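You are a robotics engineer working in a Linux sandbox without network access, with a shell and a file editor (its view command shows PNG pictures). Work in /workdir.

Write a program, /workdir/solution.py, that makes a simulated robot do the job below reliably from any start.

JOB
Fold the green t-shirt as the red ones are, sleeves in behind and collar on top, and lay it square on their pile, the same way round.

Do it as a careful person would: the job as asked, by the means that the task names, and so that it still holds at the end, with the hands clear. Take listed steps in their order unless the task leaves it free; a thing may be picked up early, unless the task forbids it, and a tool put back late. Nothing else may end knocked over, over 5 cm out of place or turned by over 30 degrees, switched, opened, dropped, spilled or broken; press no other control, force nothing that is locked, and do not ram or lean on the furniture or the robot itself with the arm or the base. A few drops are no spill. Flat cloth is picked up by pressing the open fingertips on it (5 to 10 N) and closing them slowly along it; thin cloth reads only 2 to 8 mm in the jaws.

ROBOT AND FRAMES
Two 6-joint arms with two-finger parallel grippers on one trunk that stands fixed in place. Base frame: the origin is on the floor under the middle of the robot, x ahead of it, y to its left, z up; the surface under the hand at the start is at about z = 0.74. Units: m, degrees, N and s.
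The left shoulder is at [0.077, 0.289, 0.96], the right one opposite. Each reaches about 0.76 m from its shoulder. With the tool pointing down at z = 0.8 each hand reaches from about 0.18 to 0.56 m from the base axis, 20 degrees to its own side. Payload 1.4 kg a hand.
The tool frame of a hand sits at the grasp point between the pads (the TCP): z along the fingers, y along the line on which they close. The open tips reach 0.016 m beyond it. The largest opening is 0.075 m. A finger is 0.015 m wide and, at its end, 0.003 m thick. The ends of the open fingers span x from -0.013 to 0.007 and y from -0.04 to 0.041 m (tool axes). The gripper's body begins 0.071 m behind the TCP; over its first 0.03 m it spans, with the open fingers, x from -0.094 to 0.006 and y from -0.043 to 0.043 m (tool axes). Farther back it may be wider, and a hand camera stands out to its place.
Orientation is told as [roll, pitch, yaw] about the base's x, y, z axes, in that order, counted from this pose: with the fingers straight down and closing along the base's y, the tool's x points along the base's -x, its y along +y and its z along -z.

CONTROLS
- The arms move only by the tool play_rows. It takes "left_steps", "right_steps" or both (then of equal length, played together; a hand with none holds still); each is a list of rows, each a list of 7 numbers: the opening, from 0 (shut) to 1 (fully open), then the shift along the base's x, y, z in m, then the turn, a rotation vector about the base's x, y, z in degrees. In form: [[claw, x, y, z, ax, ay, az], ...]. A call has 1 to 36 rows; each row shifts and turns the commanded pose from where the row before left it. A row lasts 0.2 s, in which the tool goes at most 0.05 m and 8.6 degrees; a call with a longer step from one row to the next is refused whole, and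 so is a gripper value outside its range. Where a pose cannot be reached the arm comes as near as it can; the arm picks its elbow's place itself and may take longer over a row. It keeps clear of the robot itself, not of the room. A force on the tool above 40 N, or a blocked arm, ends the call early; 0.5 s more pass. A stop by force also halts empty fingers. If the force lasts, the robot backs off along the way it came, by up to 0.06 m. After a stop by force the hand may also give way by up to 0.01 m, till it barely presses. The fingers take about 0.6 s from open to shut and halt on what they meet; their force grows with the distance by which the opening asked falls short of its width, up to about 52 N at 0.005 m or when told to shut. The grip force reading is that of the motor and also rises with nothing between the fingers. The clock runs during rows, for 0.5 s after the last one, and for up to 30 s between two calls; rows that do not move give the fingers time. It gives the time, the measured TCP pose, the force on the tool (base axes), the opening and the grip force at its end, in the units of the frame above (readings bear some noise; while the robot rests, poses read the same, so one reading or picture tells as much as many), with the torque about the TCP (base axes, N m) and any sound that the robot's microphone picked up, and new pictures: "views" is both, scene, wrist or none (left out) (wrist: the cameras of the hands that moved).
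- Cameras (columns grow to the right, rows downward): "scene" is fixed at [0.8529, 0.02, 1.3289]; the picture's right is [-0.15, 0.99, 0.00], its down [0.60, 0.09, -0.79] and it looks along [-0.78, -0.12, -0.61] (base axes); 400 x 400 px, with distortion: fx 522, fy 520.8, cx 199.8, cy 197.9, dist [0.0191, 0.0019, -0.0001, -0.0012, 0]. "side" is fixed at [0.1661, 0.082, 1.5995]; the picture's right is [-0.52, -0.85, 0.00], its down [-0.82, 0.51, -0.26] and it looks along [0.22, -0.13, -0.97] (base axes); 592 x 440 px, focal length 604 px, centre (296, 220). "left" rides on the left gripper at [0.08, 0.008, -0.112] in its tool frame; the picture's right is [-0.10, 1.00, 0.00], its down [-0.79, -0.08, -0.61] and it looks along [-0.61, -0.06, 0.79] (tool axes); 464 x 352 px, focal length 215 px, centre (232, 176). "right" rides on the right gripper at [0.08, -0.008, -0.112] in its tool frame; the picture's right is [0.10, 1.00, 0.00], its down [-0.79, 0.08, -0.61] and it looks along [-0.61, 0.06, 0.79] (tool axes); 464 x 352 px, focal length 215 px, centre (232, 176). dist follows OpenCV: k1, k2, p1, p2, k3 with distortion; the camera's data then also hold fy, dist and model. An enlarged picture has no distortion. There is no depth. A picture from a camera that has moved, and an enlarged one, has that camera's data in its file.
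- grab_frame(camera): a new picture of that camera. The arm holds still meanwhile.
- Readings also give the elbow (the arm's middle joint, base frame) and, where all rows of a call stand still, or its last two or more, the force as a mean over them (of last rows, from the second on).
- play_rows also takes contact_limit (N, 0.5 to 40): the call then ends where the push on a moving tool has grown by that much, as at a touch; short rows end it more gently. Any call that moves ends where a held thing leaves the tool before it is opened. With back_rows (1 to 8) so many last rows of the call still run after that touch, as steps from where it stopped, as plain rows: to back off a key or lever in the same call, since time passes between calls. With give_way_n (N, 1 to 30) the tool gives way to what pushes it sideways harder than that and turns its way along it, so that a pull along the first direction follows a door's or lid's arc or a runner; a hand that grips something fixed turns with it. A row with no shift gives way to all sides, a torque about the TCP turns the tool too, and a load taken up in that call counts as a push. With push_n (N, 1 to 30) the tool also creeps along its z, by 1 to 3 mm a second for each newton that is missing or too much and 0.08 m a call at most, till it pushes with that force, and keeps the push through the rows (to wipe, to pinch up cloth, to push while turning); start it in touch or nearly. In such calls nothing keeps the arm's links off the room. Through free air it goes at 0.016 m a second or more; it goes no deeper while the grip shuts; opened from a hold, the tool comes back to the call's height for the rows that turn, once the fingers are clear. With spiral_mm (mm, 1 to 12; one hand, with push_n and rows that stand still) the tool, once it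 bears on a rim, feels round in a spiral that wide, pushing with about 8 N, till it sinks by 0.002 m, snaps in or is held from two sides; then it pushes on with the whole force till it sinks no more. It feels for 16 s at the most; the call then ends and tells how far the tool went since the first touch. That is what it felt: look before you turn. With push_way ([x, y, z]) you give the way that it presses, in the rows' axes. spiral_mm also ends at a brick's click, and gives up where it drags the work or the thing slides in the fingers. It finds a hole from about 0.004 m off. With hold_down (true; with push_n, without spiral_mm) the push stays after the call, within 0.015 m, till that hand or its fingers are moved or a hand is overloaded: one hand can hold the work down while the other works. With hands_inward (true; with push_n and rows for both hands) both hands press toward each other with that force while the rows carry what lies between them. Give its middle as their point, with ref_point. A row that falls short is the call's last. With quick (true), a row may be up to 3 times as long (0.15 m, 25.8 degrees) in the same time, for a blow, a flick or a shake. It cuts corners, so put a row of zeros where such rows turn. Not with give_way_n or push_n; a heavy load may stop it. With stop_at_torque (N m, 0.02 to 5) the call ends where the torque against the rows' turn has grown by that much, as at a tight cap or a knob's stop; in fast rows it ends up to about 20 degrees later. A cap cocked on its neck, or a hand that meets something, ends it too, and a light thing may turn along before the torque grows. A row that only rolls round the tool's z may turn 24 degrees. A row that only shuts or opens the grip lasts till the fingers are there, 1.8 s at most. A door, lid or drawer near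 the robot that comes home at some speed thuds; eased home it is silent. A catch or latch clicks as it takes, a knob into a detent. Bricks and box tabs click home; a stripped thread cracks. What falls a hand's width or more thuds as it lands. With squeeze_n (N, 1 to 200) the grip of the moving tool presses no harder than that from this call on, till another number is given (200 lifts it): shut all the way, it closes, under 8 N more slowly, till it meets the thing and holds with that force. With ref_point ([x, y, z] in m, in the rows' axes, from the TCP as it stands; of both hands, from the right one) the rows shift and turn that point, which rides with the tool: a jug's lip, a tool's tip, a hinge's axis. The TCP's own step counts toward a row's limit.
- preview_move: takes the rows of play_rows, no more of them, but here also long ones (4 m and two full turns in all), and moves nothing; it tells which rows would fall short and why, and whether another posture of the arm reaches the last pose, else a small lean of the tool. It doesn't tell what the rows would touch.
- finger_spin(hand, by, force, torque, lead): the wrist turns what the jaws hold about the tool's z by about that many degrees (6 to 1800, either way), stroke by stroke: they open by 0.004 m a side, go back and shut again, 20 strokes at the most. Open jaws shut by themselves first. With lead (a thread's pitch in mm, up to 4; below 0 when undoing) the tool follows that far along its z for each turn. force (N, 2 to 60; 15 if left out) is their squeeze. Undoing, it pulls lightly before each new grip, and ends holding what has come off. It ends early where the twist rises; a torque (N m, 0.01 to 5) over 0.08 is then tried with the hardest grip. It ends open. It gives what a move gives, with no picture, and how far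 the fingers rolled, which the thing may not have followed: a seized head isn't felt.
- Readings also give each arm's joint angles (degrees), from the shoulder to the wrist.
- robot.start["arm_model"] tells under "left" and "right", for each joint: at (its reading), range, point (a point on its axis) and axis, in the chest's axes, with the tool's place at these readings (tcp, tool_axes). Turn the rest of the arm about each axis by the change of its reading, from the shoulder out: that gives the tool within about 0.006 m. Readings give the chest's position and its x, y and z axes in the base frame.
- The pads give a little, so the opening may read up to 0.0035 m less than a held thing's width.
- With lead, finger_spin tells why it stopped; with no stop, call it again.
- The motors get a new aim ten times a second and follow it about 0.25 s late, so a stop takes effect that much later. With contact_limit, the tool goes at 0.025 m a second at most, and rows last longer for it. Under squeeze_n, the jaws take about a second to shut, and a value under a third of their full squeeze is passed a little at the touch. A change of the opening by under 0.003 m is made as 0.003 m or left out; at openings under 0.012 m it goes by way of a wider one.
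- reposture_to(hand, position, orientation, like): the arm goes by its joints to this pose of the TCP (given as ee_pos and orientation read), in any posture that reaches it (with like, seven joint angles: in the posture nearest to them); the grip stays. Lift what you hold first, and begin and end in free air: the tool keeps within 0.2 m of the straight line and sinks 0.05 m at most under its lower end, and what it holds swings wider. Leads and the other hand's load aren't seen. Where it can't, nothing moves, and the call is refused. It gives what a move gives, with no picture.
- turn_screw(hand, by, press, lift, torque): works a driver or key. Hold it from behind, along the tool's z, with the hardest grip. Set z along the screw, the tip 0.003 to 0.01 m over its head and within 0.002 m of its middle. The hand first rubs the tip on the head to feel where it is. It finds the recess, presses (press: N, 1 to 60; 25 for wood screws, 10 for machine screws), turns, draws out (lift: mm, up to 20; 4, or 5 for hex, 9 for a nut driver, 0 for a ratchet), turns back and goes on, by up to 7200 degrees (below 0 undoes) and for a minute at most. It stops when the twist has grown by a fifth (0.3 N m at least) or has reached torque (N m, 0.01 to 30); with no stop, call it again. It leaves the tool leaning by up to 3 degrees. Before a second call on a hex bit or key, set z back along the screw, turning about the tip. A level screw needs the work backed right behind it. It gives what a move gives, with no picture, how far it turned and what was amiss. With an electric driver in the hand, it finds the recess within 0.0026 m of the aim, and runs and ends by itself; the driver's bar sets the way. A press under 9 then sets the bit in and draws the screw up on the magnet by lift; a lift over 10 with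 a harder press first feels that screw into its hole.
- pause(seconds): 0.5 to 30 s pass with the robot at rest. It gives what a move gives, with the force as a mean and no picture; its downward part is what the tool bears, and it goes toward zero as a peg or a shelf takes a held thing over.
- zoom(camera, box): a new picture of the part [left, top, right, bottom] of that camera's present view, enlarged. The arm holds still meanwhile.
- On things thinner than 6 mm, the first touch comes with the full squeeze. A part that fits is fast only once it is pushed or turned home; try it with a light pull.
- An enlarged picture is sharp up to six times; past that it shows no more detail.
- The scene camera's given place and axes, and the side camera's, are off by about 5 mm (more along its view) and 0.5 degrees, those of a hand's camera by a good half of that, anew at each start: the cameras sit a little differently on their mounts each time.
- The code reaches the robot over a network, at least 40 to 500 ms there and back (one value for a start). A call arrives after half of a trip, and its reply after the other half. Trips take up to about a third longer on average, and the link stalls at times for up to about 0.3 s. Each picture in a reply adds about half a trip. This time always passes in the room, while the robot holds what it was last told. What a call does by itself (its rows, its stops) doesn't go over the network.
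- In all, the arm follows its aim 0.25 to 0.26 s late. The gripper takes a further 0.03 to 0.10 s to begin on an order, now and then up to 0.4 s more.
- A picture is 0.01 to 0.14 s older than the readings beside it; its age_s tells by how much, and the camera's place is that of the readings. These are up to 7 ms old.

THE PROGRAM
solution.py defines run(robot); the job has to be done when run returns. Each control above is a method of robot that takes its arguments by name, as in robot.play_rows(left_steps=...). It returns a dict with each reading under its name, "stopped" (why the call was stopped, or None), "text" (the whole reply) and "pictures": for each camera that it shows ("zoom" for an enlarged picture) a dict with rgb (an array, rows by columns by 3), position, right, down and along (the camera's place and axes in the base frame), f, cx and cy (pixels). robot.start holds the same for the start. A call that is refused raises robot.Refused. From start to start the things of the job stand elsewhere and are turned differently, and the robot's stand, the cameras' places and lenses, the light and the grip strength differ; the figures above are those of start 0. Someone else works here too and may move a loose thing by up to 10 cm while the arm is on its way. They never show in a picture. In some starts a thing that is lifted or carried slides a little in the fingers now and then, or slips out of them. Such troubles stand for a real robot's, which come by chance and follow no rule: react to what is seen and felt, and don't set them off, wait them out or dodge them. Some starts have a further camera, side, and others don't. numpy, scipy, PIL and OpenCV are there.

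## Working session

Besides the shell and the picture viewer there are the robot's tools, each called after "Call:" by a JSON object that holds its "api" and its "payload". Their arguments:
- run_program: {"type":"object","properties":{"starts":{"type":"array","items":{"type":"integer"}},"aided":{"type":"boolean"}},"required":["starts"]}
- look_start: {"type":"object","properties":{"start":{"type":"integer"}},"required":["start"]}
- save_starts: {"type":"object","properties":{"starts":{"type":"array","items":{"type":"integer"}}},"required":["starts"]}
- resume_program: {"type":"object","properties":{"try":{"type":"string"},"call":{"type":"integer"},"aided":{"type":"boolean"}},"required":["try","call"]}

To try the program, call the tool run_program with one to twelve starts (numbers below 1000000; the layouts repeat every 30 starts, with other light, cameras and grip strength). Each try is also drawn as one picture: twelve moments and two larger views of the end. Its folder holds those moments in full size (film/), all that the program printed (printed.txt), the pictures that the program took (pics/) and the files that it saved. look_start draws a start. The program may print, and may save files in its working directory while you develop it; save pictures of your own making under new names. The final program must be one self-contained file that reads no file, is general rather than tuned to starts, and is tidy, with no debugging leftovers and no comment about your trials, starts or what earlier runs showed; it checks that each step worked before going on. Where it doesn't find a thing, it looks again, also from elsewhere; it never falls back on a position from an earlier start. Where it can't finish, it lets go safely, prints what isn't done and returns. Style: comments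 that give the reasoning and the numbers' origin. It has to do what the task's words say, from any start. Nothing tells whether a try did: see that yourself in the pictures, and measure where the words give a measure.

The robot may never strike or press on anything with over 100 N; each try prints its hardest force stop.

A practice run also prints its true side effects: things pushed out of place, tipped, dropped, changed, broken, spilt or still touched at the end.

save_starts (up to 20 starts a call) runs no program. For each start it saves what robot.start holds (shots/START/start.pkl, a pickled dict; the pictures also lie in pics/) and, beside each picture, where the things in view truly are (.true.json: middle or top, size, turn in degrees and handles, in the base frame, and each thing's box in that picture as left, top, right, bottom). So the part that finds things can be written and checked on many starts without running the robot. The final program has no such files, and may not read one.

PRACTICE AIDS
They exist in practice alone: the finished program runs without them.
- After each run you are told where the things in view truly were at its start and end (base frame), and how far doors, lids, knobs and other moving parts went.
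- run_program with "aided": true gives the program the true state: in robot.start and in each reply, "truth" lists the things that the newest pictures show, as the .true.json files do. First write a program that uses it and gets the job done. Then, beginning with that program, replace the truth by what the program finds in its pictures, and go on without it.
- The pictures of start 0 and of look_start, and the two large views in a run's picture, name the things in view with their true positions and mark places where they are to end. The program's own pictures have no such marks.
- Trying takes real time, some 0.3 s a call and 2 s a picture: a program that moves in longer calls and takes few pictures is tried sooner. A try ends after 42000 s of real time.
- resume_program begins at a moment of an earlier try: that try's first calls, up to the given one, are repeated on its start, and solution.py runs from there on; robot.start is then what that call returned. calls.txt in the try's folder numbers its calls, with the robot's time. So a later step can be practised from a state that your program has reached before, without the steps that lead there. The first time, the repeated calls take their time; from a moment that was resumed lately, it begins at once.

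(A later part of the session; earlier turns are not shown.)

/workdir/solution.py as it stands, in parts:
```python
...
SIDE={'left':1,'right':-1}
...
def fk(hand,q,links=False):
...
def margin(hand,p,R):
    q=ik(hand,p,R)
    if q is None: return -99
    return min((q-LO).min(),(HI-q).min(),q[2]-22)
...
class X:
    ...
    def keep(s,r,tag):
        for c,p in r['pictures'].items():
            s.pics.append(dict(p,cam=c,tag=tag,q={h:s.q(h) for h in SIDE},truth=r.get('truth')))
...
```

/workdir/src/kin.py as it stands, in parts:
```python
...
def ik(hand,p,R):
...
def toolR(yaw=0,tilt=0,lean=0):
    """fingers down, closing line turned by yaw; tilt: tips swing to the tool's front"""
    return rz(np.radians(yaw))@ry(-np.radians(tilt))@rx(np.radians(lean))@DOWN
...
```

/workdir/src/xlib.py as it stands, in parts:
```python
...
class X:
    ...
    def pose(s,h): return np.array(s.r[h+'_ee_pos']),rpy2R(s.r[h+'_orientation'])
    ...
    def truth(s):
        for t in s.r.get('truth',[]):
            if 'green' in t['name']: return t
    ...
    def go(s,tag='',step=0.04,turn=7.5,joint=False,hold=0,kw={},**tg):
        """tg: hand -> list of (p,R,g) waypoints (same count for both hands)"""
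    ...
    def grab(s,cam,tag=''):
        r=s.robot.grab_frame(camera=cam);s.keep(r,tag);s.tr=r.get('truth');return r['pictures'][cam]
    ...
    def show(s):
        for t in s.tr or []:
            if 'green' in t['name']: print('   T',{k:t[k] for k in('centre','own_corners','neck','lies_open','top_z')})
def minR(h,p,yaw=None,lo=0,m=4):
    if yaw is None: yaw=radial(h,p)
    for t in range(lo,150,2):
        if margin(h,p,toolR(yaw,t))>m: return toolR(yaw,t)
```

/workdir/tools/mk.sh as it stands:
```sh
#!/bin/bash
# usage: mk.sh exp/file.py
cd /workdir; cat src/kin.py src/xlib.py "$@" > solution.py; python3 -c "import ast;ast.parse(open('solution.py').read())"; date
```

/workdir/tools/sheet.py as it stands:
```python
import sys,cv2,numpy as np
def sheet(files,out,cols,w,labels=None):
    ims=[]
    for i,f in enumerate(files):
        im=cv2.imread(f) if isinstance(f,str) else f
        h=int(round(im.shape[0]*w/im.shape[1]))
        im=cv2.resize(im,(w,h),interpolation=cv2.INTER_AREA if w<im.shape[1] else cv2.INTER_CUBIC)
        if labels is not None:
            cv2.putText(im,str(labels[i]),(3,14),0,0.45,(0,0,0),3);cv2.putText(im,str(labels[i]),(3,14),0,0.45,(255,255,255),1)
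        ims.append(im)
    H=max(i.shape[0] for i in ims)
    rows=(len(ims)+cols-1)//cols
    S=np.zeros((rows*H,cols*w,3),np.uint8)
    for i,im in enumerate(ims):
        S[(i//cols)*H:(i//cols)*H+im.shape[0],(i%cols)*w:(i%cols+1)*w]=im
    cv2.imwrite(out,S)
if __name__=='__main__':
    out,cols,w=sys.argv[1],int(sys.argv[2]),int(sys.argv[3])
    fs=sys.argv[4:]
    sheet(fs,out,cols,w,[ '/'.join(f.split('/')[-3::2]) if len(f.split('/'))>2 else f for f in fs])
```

View /workdir/v/a.jpg

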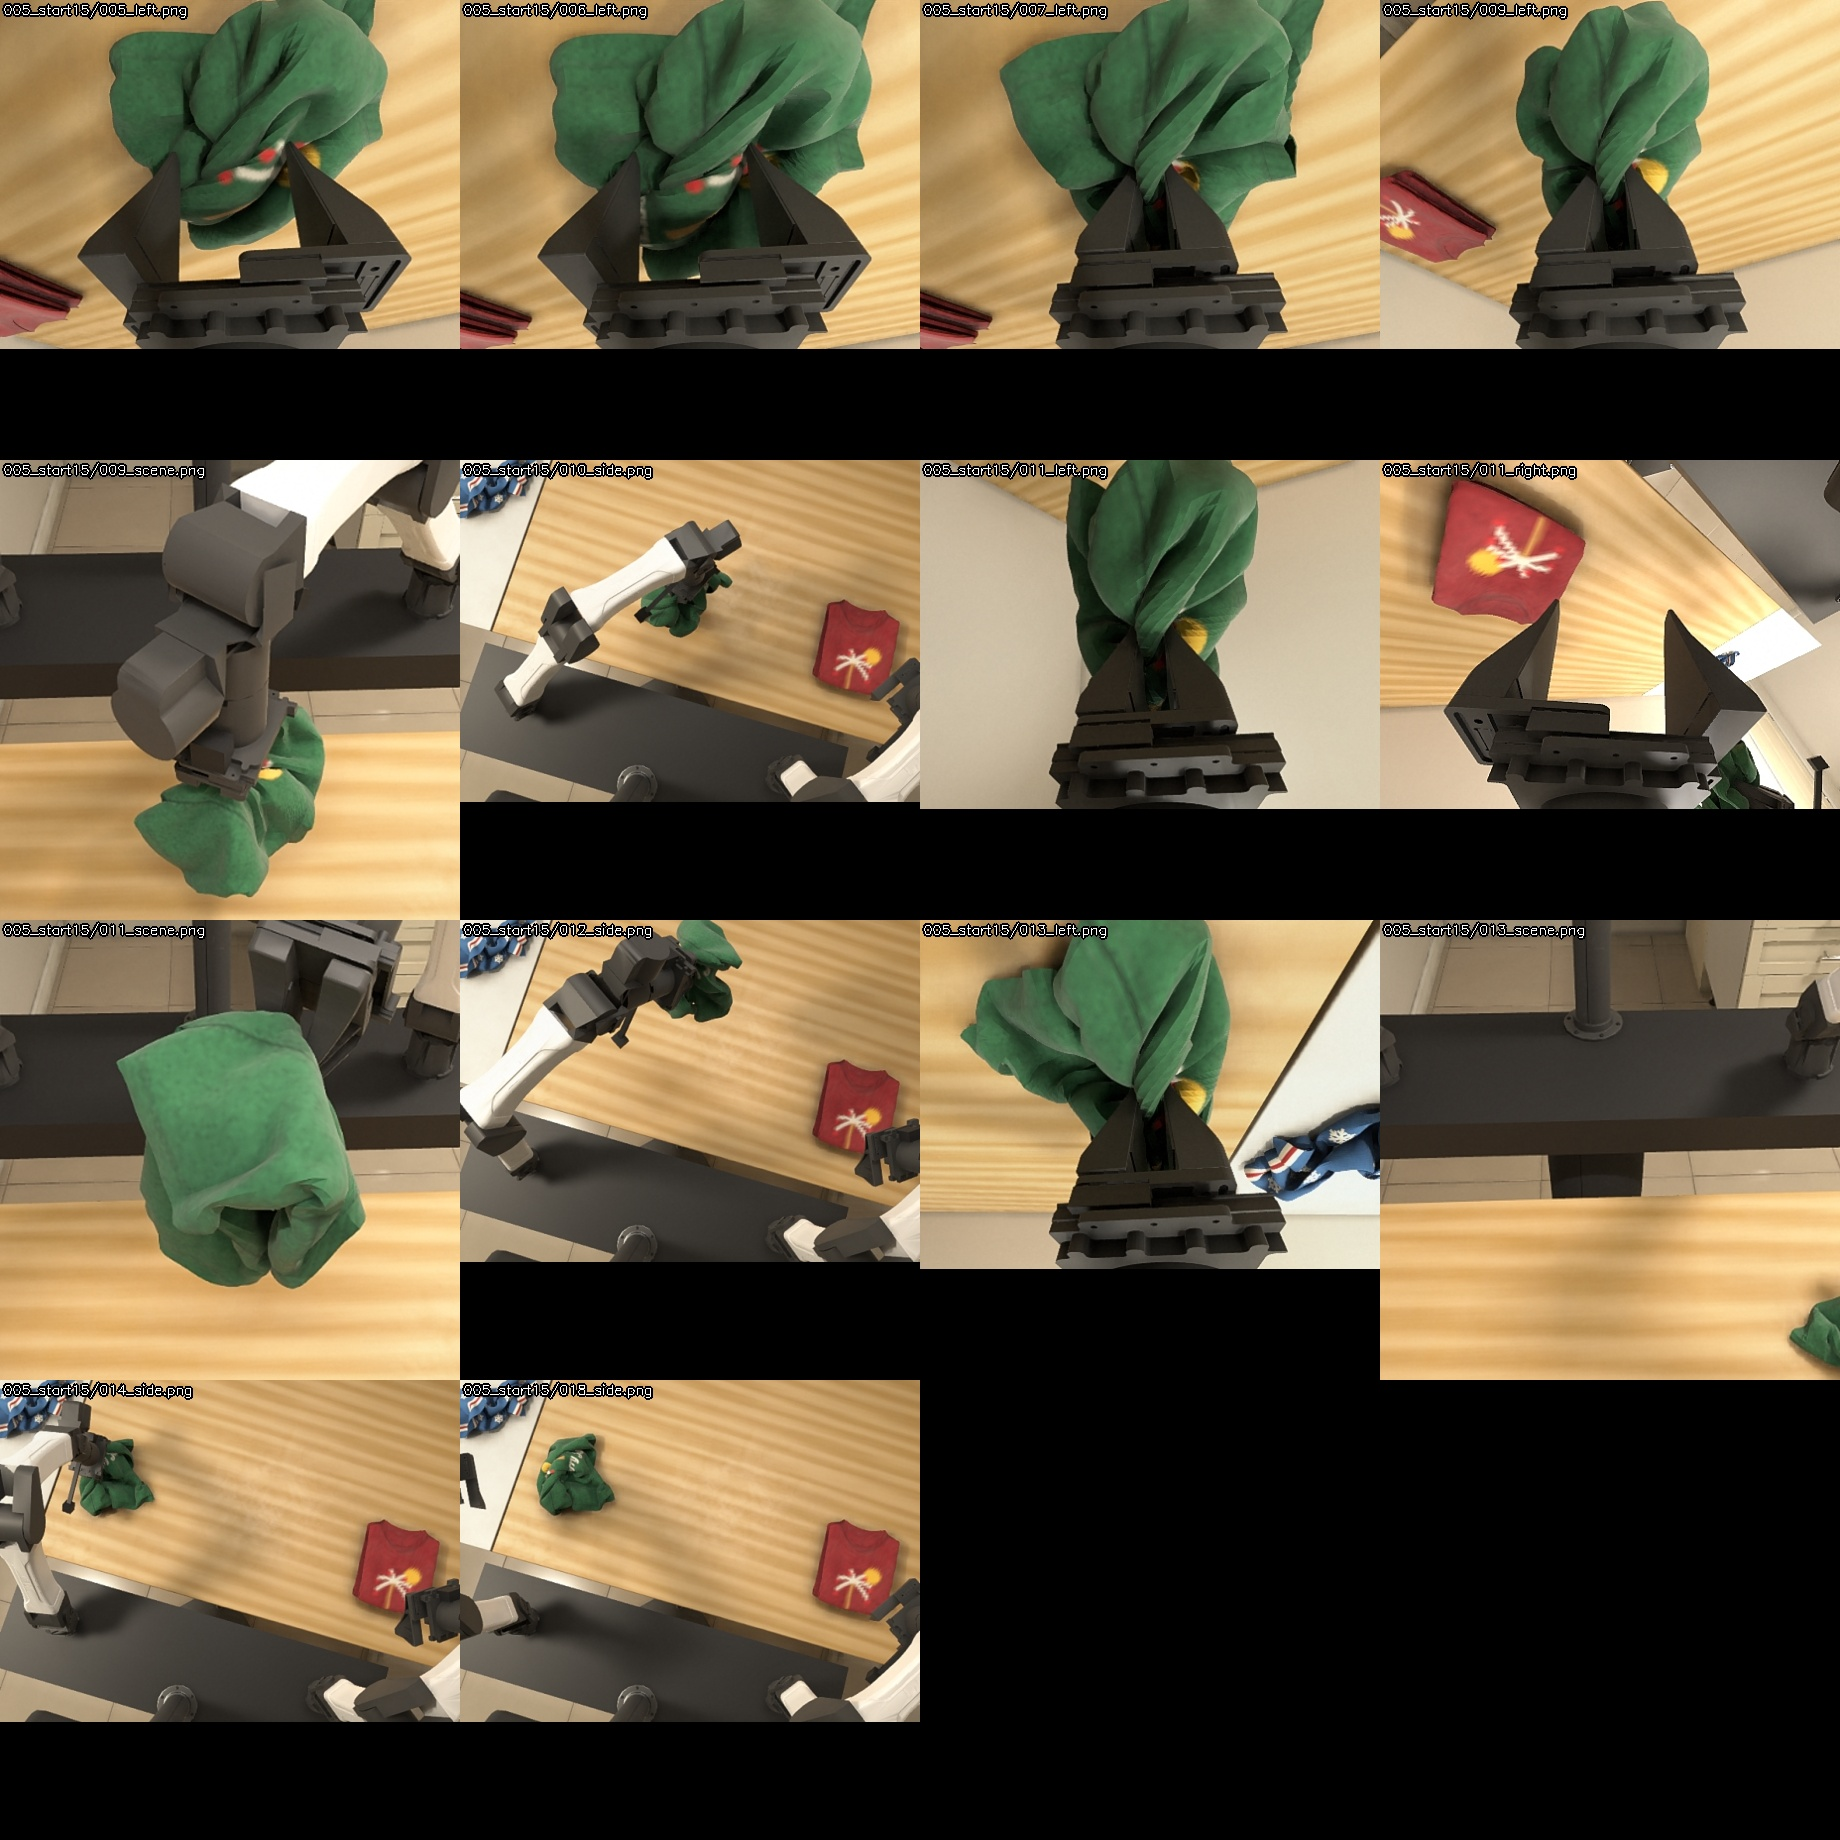

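```bash
cd /workdir
cat > exp/e2.py <<'E'
def run(robot):
    x=X(robot);T=x.truth();print('wall',time.time())
    c=np.array(T['centre'])
    k={0.445:0,0.383:1,0.387:2,0.409:3}[T['centre'][0]]
    cs=np.array(T['corners']);print(cs)
    d=cs-c;a=np.degrees(np.arctan2(d[:,1],d[:,0]));print(a)
    want=[-170,-65,0,100][k]
    i=np.argmin(np.abs((a-want+180)%360-180));u=d[i,:2]/np.linalg.norm(d[i,:2])
    p=cs[i,:2]-u*0.02
    yaw=(a[i]+30+90)%180-90-30
    print('variant',k,p,yaw)
    R=minR('left',[*p,0.76],yaw)
    x.go('away',right=([0.27,-0.40,1.0],toolR(-20,10),1),left=([*p,0.86],R,0.6),joint=True,kw=dict(views='wrist'))
    x.go('down',left=[([*p,0.77],None,0.6),([*p,0.752],None,0.6)])
    x.go('shut',left=(None,None,0),kw=dict(views='wrist',push_n=7))
    x.cmd['left']=x.pose('left')
    x.go('lift',left=[([*p,0.95],None,0),([0.45,0.05,1.15],toolR(-30,45),0),([0.45,0.05,1.38],toolR(-30,92),0)],
       right=[(None,None,1),([0.3,-0.36,0.97],toolR(40,15),1),([0.32,-0.3,0.95],toolR(55,40),1)],step=0.047,turn=8,hold=2,kw=dict(views='both'))
    x.grab('side');x.show()
    print('wall',time.time())
    pickle.dump(x.pics,open('pics.pkl','wb'))
E
tools/mk.sh exp/e2.py; python3 - <<'E'
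import sys;sys.path.insert(0,'/workdir/src')
from kin import *
for p,R in [([0.3,-0.36,0.97],toolR(40,15)),([0.32,-0.3,0.95],toolR(55,40))]: print(ik('right',p,R))
for p,R in [([0.45,0.05,1.15],toolR(-30,45)),([0.45,0.05,1.38],toolR(-30,92))]: print(ik('left',p,R))
E
```

```text
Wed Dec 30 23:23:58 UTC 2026
[-14.13776429  -7.96173275 113.16027855  65.88025538  77.89205258
 -53.18971634]
[-15.37573503 -13.82736392 126.58556161  51.50332717  52.73866251
 -65.04001579]
[33.2712719  22.07396712 46.20133887 66.77141226 92.31250983  2.31439567]
[34.16943084  9.09225787 44.07467197 34.82776726 94.16688645 -0.14576812]
```

Call:
{"api": "run_program", "payload": {"starts": [0,3,12,29], "aided": true}}

```text
start 0: the program ran to its end; ended at 14 s after 5 calls; force stops 0; side effects: party tee is still touched; picture: runs/006_start0/film.png
truly, at the start (base frame, m): green t-shirt middle [0.445, 0.033, 0.767], its own corners (two of the hem, then the upper outer ends) [[0.434, 0.119, 0.742], [0.435, 0.077, 0.742], [0.497, -0.016, 0.741], [0.393, 0.094, 0.751]], the middle of its top edge [0.438, 0.127, 0.743], 24% lying open; folded red t-shirt middle [0.41, -0.431, 0.771], turned -89.0 degrees; folded red t-shirt middle [0.42, -0.427, 0.75], turned -91.0 degrees
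truly, at the end (base frame, m): green t-shirt middle [0.481, 0.044, 1.121], its own corners (two of the hem, then the upper outer ends) [[0.521, 0.107, 1.284], [0.548, 0.076, 1.178], [0.484, 0.076, 0.933], [0.571, 0.021, 1.021]], the middle of its top edge [0.484, -0.044, 0.961], 11% lying open; folded red t-shirt middle [0.41, -0.431, 0.771], turned -89.0 degrees; folded red t-shirt middle [0.42, -0.427, 0.75], turned -91.0 degrees
wall 1798673055.0949795
[[ 0.327  0.019  0.742]
 [ 0.502 -0.09   0.758]
 [ 0.547  0.026  0.746]
 [ 0.416  0.17   0.742]]
[-173.2338  -65.1363   -3.9259  101.9519]
variant 0 [0.3469 0.0214] 6.766174822553069
[2.2|3] away l:[0.3463, 0.0236, 0.8606] [0.0, 0.3, 6.7] F[-4.6, 5.2, 0.6] w0.045 r:[0.2714, -0.4021, 1.0004] [-0.5, -9.6, -20.1] F[1.9, 0.5, 2.1] w0.075
[3.7|11] down l:[0.3501, 0.02, 0.765] [-0.6, -0.2, 6.8] F[-5.4, 4.2, 6.6] w0.045 r:[0.2713, -0.402, 1.0004] [-0.5, -9.5, -20.1] F[2.1, -0.4, 1.2] w0.075
[9.3|93] shut l:[0.3524, 0.0128, 0.7635] [-2.1, -0.5, 6.8] F[0.1, 1.5, 9.2] w0.0027 r:[0.2713, -0.4019, 1.0003] [-0.5, -9.5, -20.1] F[0.6, -0.6, 1.2] w0.075
[14.0|147] lift l:[0.4476, 0.0568, 1.345] [45.9, -89.8, -73.7] F[1.6, 0.4, 0.2] w0.0026 r:[0.3185, -0.3004, 0.95] [0.4, -39.7, 54.5] F[0.3, -0.1, 0.6] w0.075
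   T {'centre': [0.479, 0.045, 1.121], 'own_corners': [[0.518, 0.107, 1.283], [0.544, 0.079, 1.177], [0.477, 0.076, 0.933], [0.571, 0.034, 1.02]], 'neck': [0.486, -0.043, 0.961], 'lies_open': 0.12, 'top_z': 1.348}
wall 1798673205.517014

start 3: the program crashed; ended at 0 s after 0 calls; force stops 0; side effects: none; picture: runs/006_start3/film.png
truly, at the start (base frame, m): green t-shirt middle [0.383, -0.029, 0.767], its own corners (two of the hem, then the upper outer ends) [[0.382, 0.058, 0.742], [0.378, 0.016, 0.742], [0.428, -0.084, 0.741], [0.339, 0.038, 0.751]], the middle of its top edge [0.387, 0.064, 0.743], 24% lying open; folded red t-shirt middle [0.41, -0.431, 0.771], turned -89.0 degrees; folded red t-shirt middle [0.42, -0.427, 0.75], turned -91.0 degrees
truly, at the end (base frame, m): green t-shirt middle [0.383, -0.029, 0.767], its own corners (two of the hem, then the upper outer ends) [[0.382, 0.058, 0.742], [0.378, 0.016, 0.742], [0.428, -0.084, 0.741], [0.339, 0.038, 0.751]], the middle of its top edge [0.387, 0.064, 0.743], 24% lying open; folded red t-shirt middle [0.41, -0.431, 0.771], turned -89.0 degrees; folded red t-shirt middle [0.42, -0.427, 0.75], turned -91.0 degrees
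wall 1798673056.1645813
[[ 0.263 -0.028  0.742]
 [ 0.423 -0.158  0.758]
 [ 0.483 -0.049  0.746]
 [ 0.371  0.11   0.742]]
[179.5225 -72.7725 -11.3099  94.9342]
variant 1 [ 0.4171 -0.1389] -72.77251177354906
Traceback (most recent call last):
  File "solution.py", line 132, in run
    x.go('away',right=([0.27,-0.40,1.0],toolR(-20,10),1),left=([*p,0.86],R,0.6),joint=True,kw=dict(views='wrist'))
    ~~~~^^^^^^^^^^^^^^^^^^^^^^^^^^^^^^^^^^^^^^^^^^^^^^^^^^^^^^^^^^^^^^^^^^^^^^^^^^^^^^^^^^^^^^^^^^^^^^^^^^^^^^^^^^
  File "solution.py", line 98, in go
    qa,qb=ik(h,*cur[h]),ik(h,*W[h][:2]);seg[h]=[(*fk(h,qa+(qb-qa)*k/n),W[h][2]) for k in range(1,n+1)]
                                                           ~~^~~
TypeError: unsupported operand type(s) for -: 'NoneType' and 'float'

start 12: the program crashed; ended at 0 s after 0 calls; force stops 0; side effects: none; picture: runs/006_start12/film.png
truly, at the start (base frame, m): green t-shirt middle [0.387, 0.017, 0.767], its own corners (two of the hem, then the upper outer ends) [[0.424, 0.096, 0.742], [0.403, 0.06, 0.742], [0.405, -0.052, 0.741], [0.376, 0.097, 0.751]], the middle of its top edge [0.431, 0.1, 0.743], 24% lying open; folded red t-shirt middle [0.41, -0.431, 0.771], turned -89.0 degrees; folded red t-shirt middle [0.42, -0.427, 0.75], turned -91.0 degrees
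truly, at the end (base frame, m): green t-shirt middle [0.387, 0.017, 0.767], its own corners (two of the hem, then the upper outer ends) [[0.424, 0.096, 0.742], [0.403, 0.06, 0.742], [0.405, -0.052, 0.741], [0.376, 0.097, 0.751]], the middle of its top edge [0.431, 0.1, 0.743], 24% lying open; folded red t-shirt middle [0.41, -0.431, 0.771], turned -89.0 degrees; folded red t-shirt middle [0.42, -0.427, 0.75], turned -91.0 degrees
wall 1798673054.933198
[[ 0.28   0.069  0.742]
 [ 0.37  -0.117  0.758]
 [ 0.47  -0.043  0.746]
 [ 0.436  0.148  0.742]]
[154.0811 -97.2302 -35.8628  69.4919]
variant 2 [ 0.4538 -0.0313] -35.86284898586129
Traceback (most recent call last):
  File "solution.py", line 132, in run
    x.go('away',right=([0.27,-0.40,1.0],toolR(-20,10),1),left=([*p,0.86],R,0.6),joint=True,kw=dict(views='wrist'))
    ~~~~^^^^^^^^^^^^^^^^^^^^^^^^^^^^^^^^^^^^^^^^^^^^^^^^^^^^^^^^^^^^^^^^^^^^^^^^^^^^^^^^^^^^^^^^^^^^^^^^^^^^^^^^^^
  File "solution.py", line 98, in go
    qa,qb=ik(h,*cur[h]),ik(h,*W[h][:2]);seg[h]=[(*fk(h,qa+(qb-qa)*k/n),W[h][2]) for k in range(1,n+1)]
                                                           ~~^~~
TypeError: unsupported operand type(s) for -: 'NoneType' and 'float'

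start 29: the program ran to its end; ended at 13 s after 5 calls; force stops 0; side effects: party tee is still touched; picture: runs/006_start29/film.png
truly, at the start (base frame, m): green t-shirt middle [0.409, 0.033, 0.767], its own corners (two of the hem, then the upper outer ends) [[0.423, 0.119, 0.742], [0.412, 0.079, 0.742], [0.444, -0.029, 0.741], [0.377, 0.107, 0.751]], the middle of its top edge [0.429, 0.125, 0.743], 24% lying open; folded red t-shirt middle [0.41, -0.431, 0.771], turned -89.0 degrees; folded red t-shirt middle [0.42, -0.427, 0.75], turned -91.0 degrees
truly, at the end (base frame, m): green t-shirt middle [0.484, 0.027, 1.239], its own corners (two of the hem, then the upper outer ends) [[0.477, 0.033, 1.068], [0.502, -0.006, 1.039], [0.504, 0.076, 1.15], [0.465, 0.025, 1.228]], the middle of its top edge [0.47, 0.032, 1.352], 11% lying open; folded red t-shirt middle [0.41, -0.431, 0.771], turned -89.0 degrees; folded red t-shirt middle [0.42, -0.427, 0.75], turned -91.0 degrees
wall 1798673061.9806762
[[ 0.291  0.054  0.742]
 [ 0.427 -0.101  0.758]
 [ 0.504 -0.003  0.746]
 [ 0.42   0.172  0.742]]
[169.9089 -82.3493 -20.7541  85.4752]
variant 3 [0.4184 0.1521] -94.52476847283418
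[3.2|4] away l:[0.4173, 0.151, 0.8611] [0.1, 0.0, -94.4] F[-4.5, 0.5, -2.3] w0.0451 r:[0.2704, -0.4007, 1.0] [-0.3, -9.9, -19.7] F[3.6, -0.4, 2.4] w0.075
[4.8|12] down l:[0.4219, 0.15, 0.7572] [0.5, -0.2, -94.3] F[-3.2, 1.0, 3.3] w0.0451 r:[0.2702, -0.4013, 1.0] [-0.4, -9.9, -19.7] F[0.5, -0.3, 1.4] w0.075
[7.1|43] shut l:[0.4222, 0.1507, 0.7564] [0.5, 0.0, -94.4] F[-2.6, 0.8, 8.4] w0.0039 r:[0.2702, -0.4014, 1.0] [-0.4, -9.9, -19.7] F[1.2, 0.7, 1.1] w0.075
[12.4|123] lift l:[0.4487, 0.0474, 1.3518] [61.2, -89.4, -92.3] F[1.0, 0.2, 0.4] w0.0036 r:[0.3192, -0.3008, 0.9501] [0.1, -39.8, 54.9] F[0.1, -0.6, 1.2] w0.075
   T {'centre': [0.484, 0.028, 1.239], 'own_corners': [[0.478, 0.035, 1.068], [0.504, -0.004, 1.039], [0.504, 0.076, 1.15], [0.465, 0.025, 1.228]], 'neck': [0.47, 0.032, 1.352], 'lies_open': 0.11, 'top_z': 1.39}
wall 1798673190.7124119
```

```bash
cd /workdir; for R in $(ls -d runs/* | tail -4); do grep -E 'wall|variant' $R/printed.txt; done; python3 tools/sheet.py v/a.jpg 6 300 $(for R in $(ls -d runs/* | tail -4); do ls $R/pics/*.png | tail -n +5 | grep -v 001_right; done)
```

```text
wall 1798673055.0949795
variant 0 [0.3469 0.0214] 6.766174822553069
wall 1798673205.517014
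wall 1798673054.933198
variant 2 [ 0.4538 -0.0313] -35.86284898586129
wall 1798673061.9806762
variant 3 [0.4184 0.1521] -94.52476847283418
wall 1798673190.7124119
wall 1798673056.1645813
variant 1 [ 0.4171 -0.1389] -72.77251177354906
```

View /workdir/v/a.jpg

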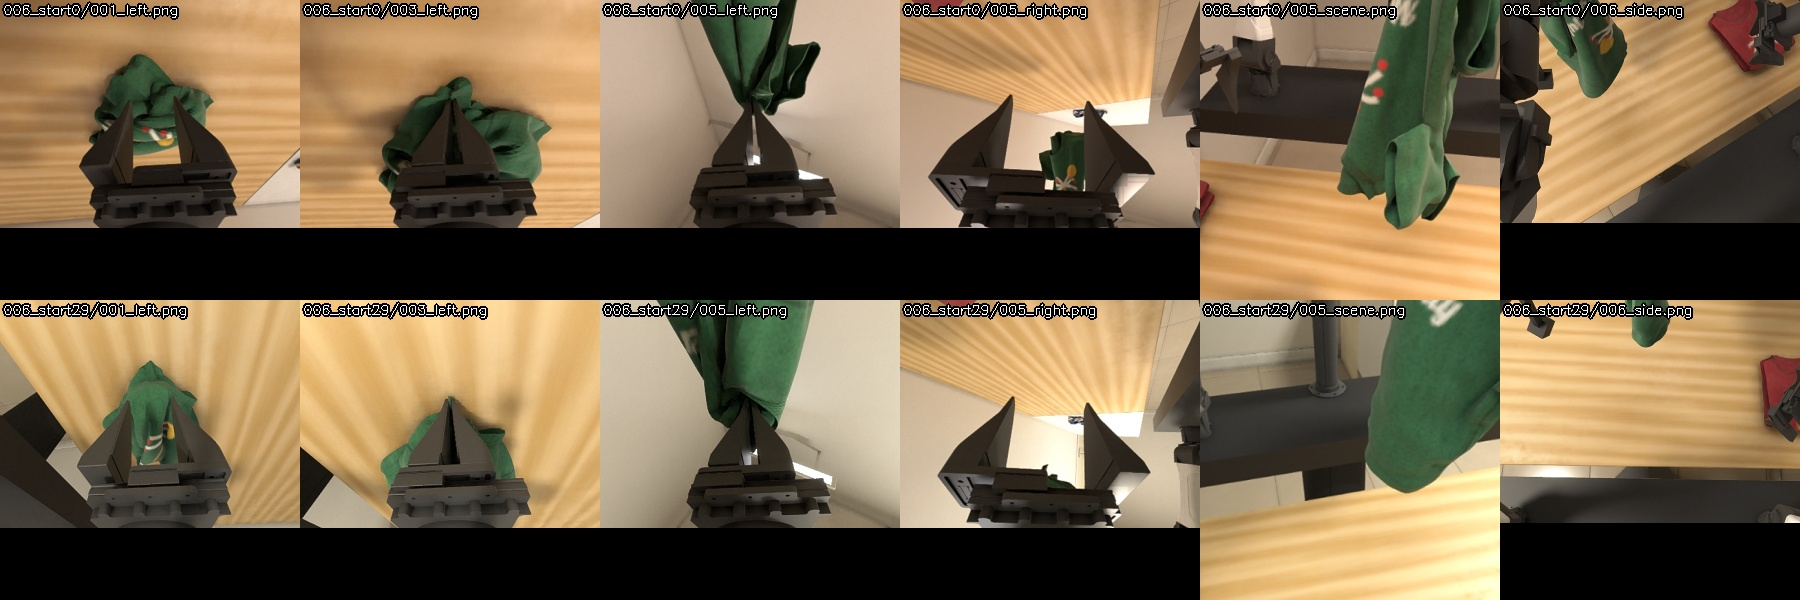

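```bash
cd /workdir
cat > exp/e3.py <<'E'
def viewq(h):
    s=SIDE[h];out=[]
    for (px,py,pz,yaw,tilt) in [(0.30,0.15,1.0,-25,2),(0.30,0.30,1.08,0,20),(0.32,0.45,1.0,30,2),(0.25,0.55,1.0,60,2),(0.42,0.40,0.98,0,10),(0.45,0.2,0.98,-20,16),(0.36,0.12,0.93,-30,0)]:
        out.append(ik(h,[px,s*py,pz],toolR(s*yaw,tilt)))
    for q in [(20,10,70,85,70,-70),(20,10,70,85,110,100),(0,20,65,85,60,-90),(-10,25,70,80,115,90),(30,0,60,86,90,0),(10,30,60,86,90,110),(10,30,60,86,90,-110)]:
        out.append(np.array(q,float))
    return out
def run(robot):
    x=X(robot);print('wall',time.time())
    x.keep(robot.start,'start')
    V={h:viewq(h) for h in SIDE}
    n=len(V['left'])
    for i in range(n):
        x.go('v%d'%i,joint=True,step=0.047,turn=8,kw=dict(views='wrist'),hold=1,left=(*fk('left',V['left'][i]),0),right=(*fk('right',V['right'][(i+2)%n]),0))
    x.grab('scene')
    if 'side' in robot.start['pictures']: x.grab('side')
    pickle.dump(x.pics,open('pics.pkl','wb'));print('wall',time.time())
E
tools/mk.sh exp/e3.py; python3 - <<'E'
import sys;sys.path.insert(0,'/workdir')
from solution import *
V={h:viewq(h) for h in SIDE};n=len(V['left'])
for i in range(n):
    a=fk('left',V['left'][i]);b=fk('right',V['right'][(i+2)%n])
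    print(V['left'][i].round(),a[0],(a[1]@[-.61,0,.79]).round(2),b[0],np.linalg.norm(a[0]-b[0]).round(2),margin('left',*a).round(),margin('right',*b).round())
E
```

```text
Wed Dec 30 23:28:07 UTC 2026
[31. 10. 89. 79. 90.  6.] [0.3  0.15 1.  ] [ 0.58 -0.27 -0.77] [ 0.32 -0.45  1.  ] 0.6 9.0 8.0
[ -0. -11.  91.  80.  90.   0.] [0.3  0.3  1.08] [ 0.84  0.   -0.53] [ 0.25 -0.55  1.  ] 0.86 8.0 7.0
[-30.  14.  84.  80.  90.   0.] [0.32 0.45 1.  ] [ 0.55  0.32 -0.77] [ 0.42 -0.4   0.98] 0.86 8.0 17.0
[-54.  17.  80.  81.  90.   6.] [0.25 0.55 1.  ] [ 0.32  0.55 -0.77] [ 0.45 -0.2   0.98] 0.78 7.0 23.0
[-15.  23.  76.  71.  87. -15.] [0.42 0.4  0.98] [ 0.74 -0.   -0.67] [ 0.36 -0.12  0.93] 0.53 17.0 17.0
[14. 24. 75. 65. 88. -5.] [0.45 0.2  0.98] [ 0.76 -0.28 -0.59] [ 0.3784 -0.1649  1.0816] 0.39 23.0 3.0
[31. 28. 81. 71. 90.  1.] [0.36 0.12 0.93] [ 0.53 -0.3  -0.79] [ 0.4109 -0.1895  1.0869] 0.35 17.0 3.0
[ 20.  10.  70.  85.  70. -70.] [0.3784 0.1649 1.0816] [ 0.05 -0.88 -0.47] [ 0.4508 -0.255   1.0528] 0.43 3.0 3.0
[ 20.  10.  70.  85. 110. 100.] [0.4109 0.1895 1.0869] [ 0.32  0.77 -0.55] [ 0.4507 -0.3998  0.9953] 0.6 3.0 8.0
[  0.  20.  65.  85.  60. -90.] [0.4508 0.255  1.0528] [ 0.07 -0.92 -0.37] [ 0.3199 -0.15    1.1746] 0.44 3.0 2.0
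[-10.  25.  70.  80. 115.  90.] [0.4507 0.3998 0.9953] [-0.11  0.88 -0.46] [ 0.4751 -0.1848  1.01  ] 0.59 8.0 2.0
[30.  0. 60. 86. 90.  0.] [0.3199 0.15   1.1746] [ 0.82 -0.47 -0.31] [ 0.4894 -0.2663  1.01  ] 0.48 2.0 2.0
[ 10.  30.  60.  86.  90. 110.] [0.4751 0.1848 1.01  ] [-0.05  0.59 -0.8 ] [ 0.3  -0.15  1.  ] 0.38 2.0 9.0
[  10.   30.   60.   86.   90. -110.] [0.4894 0.2663 1.01  ] [-0.25 -0.54 -0.8 ] [ 0.3  -0.3   1.08] 0.6 2.0 8.0
```

```bash
cd /workdir; sed -i 's/(20,10,70,85,70,-70),(20,10,70,85,110,100),(0,20,65,85,60,-90),(-10,25,70,80,115,90)/(20,10,70,85,110,-70),(10,10,70,85,70,100),(10,20,65,85,120,-90),(-10,25,70,80,65,90)/' exp/e3.py; tools/mk.sh exp/e3.py
```

```text
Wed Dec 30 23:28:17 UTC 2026
```

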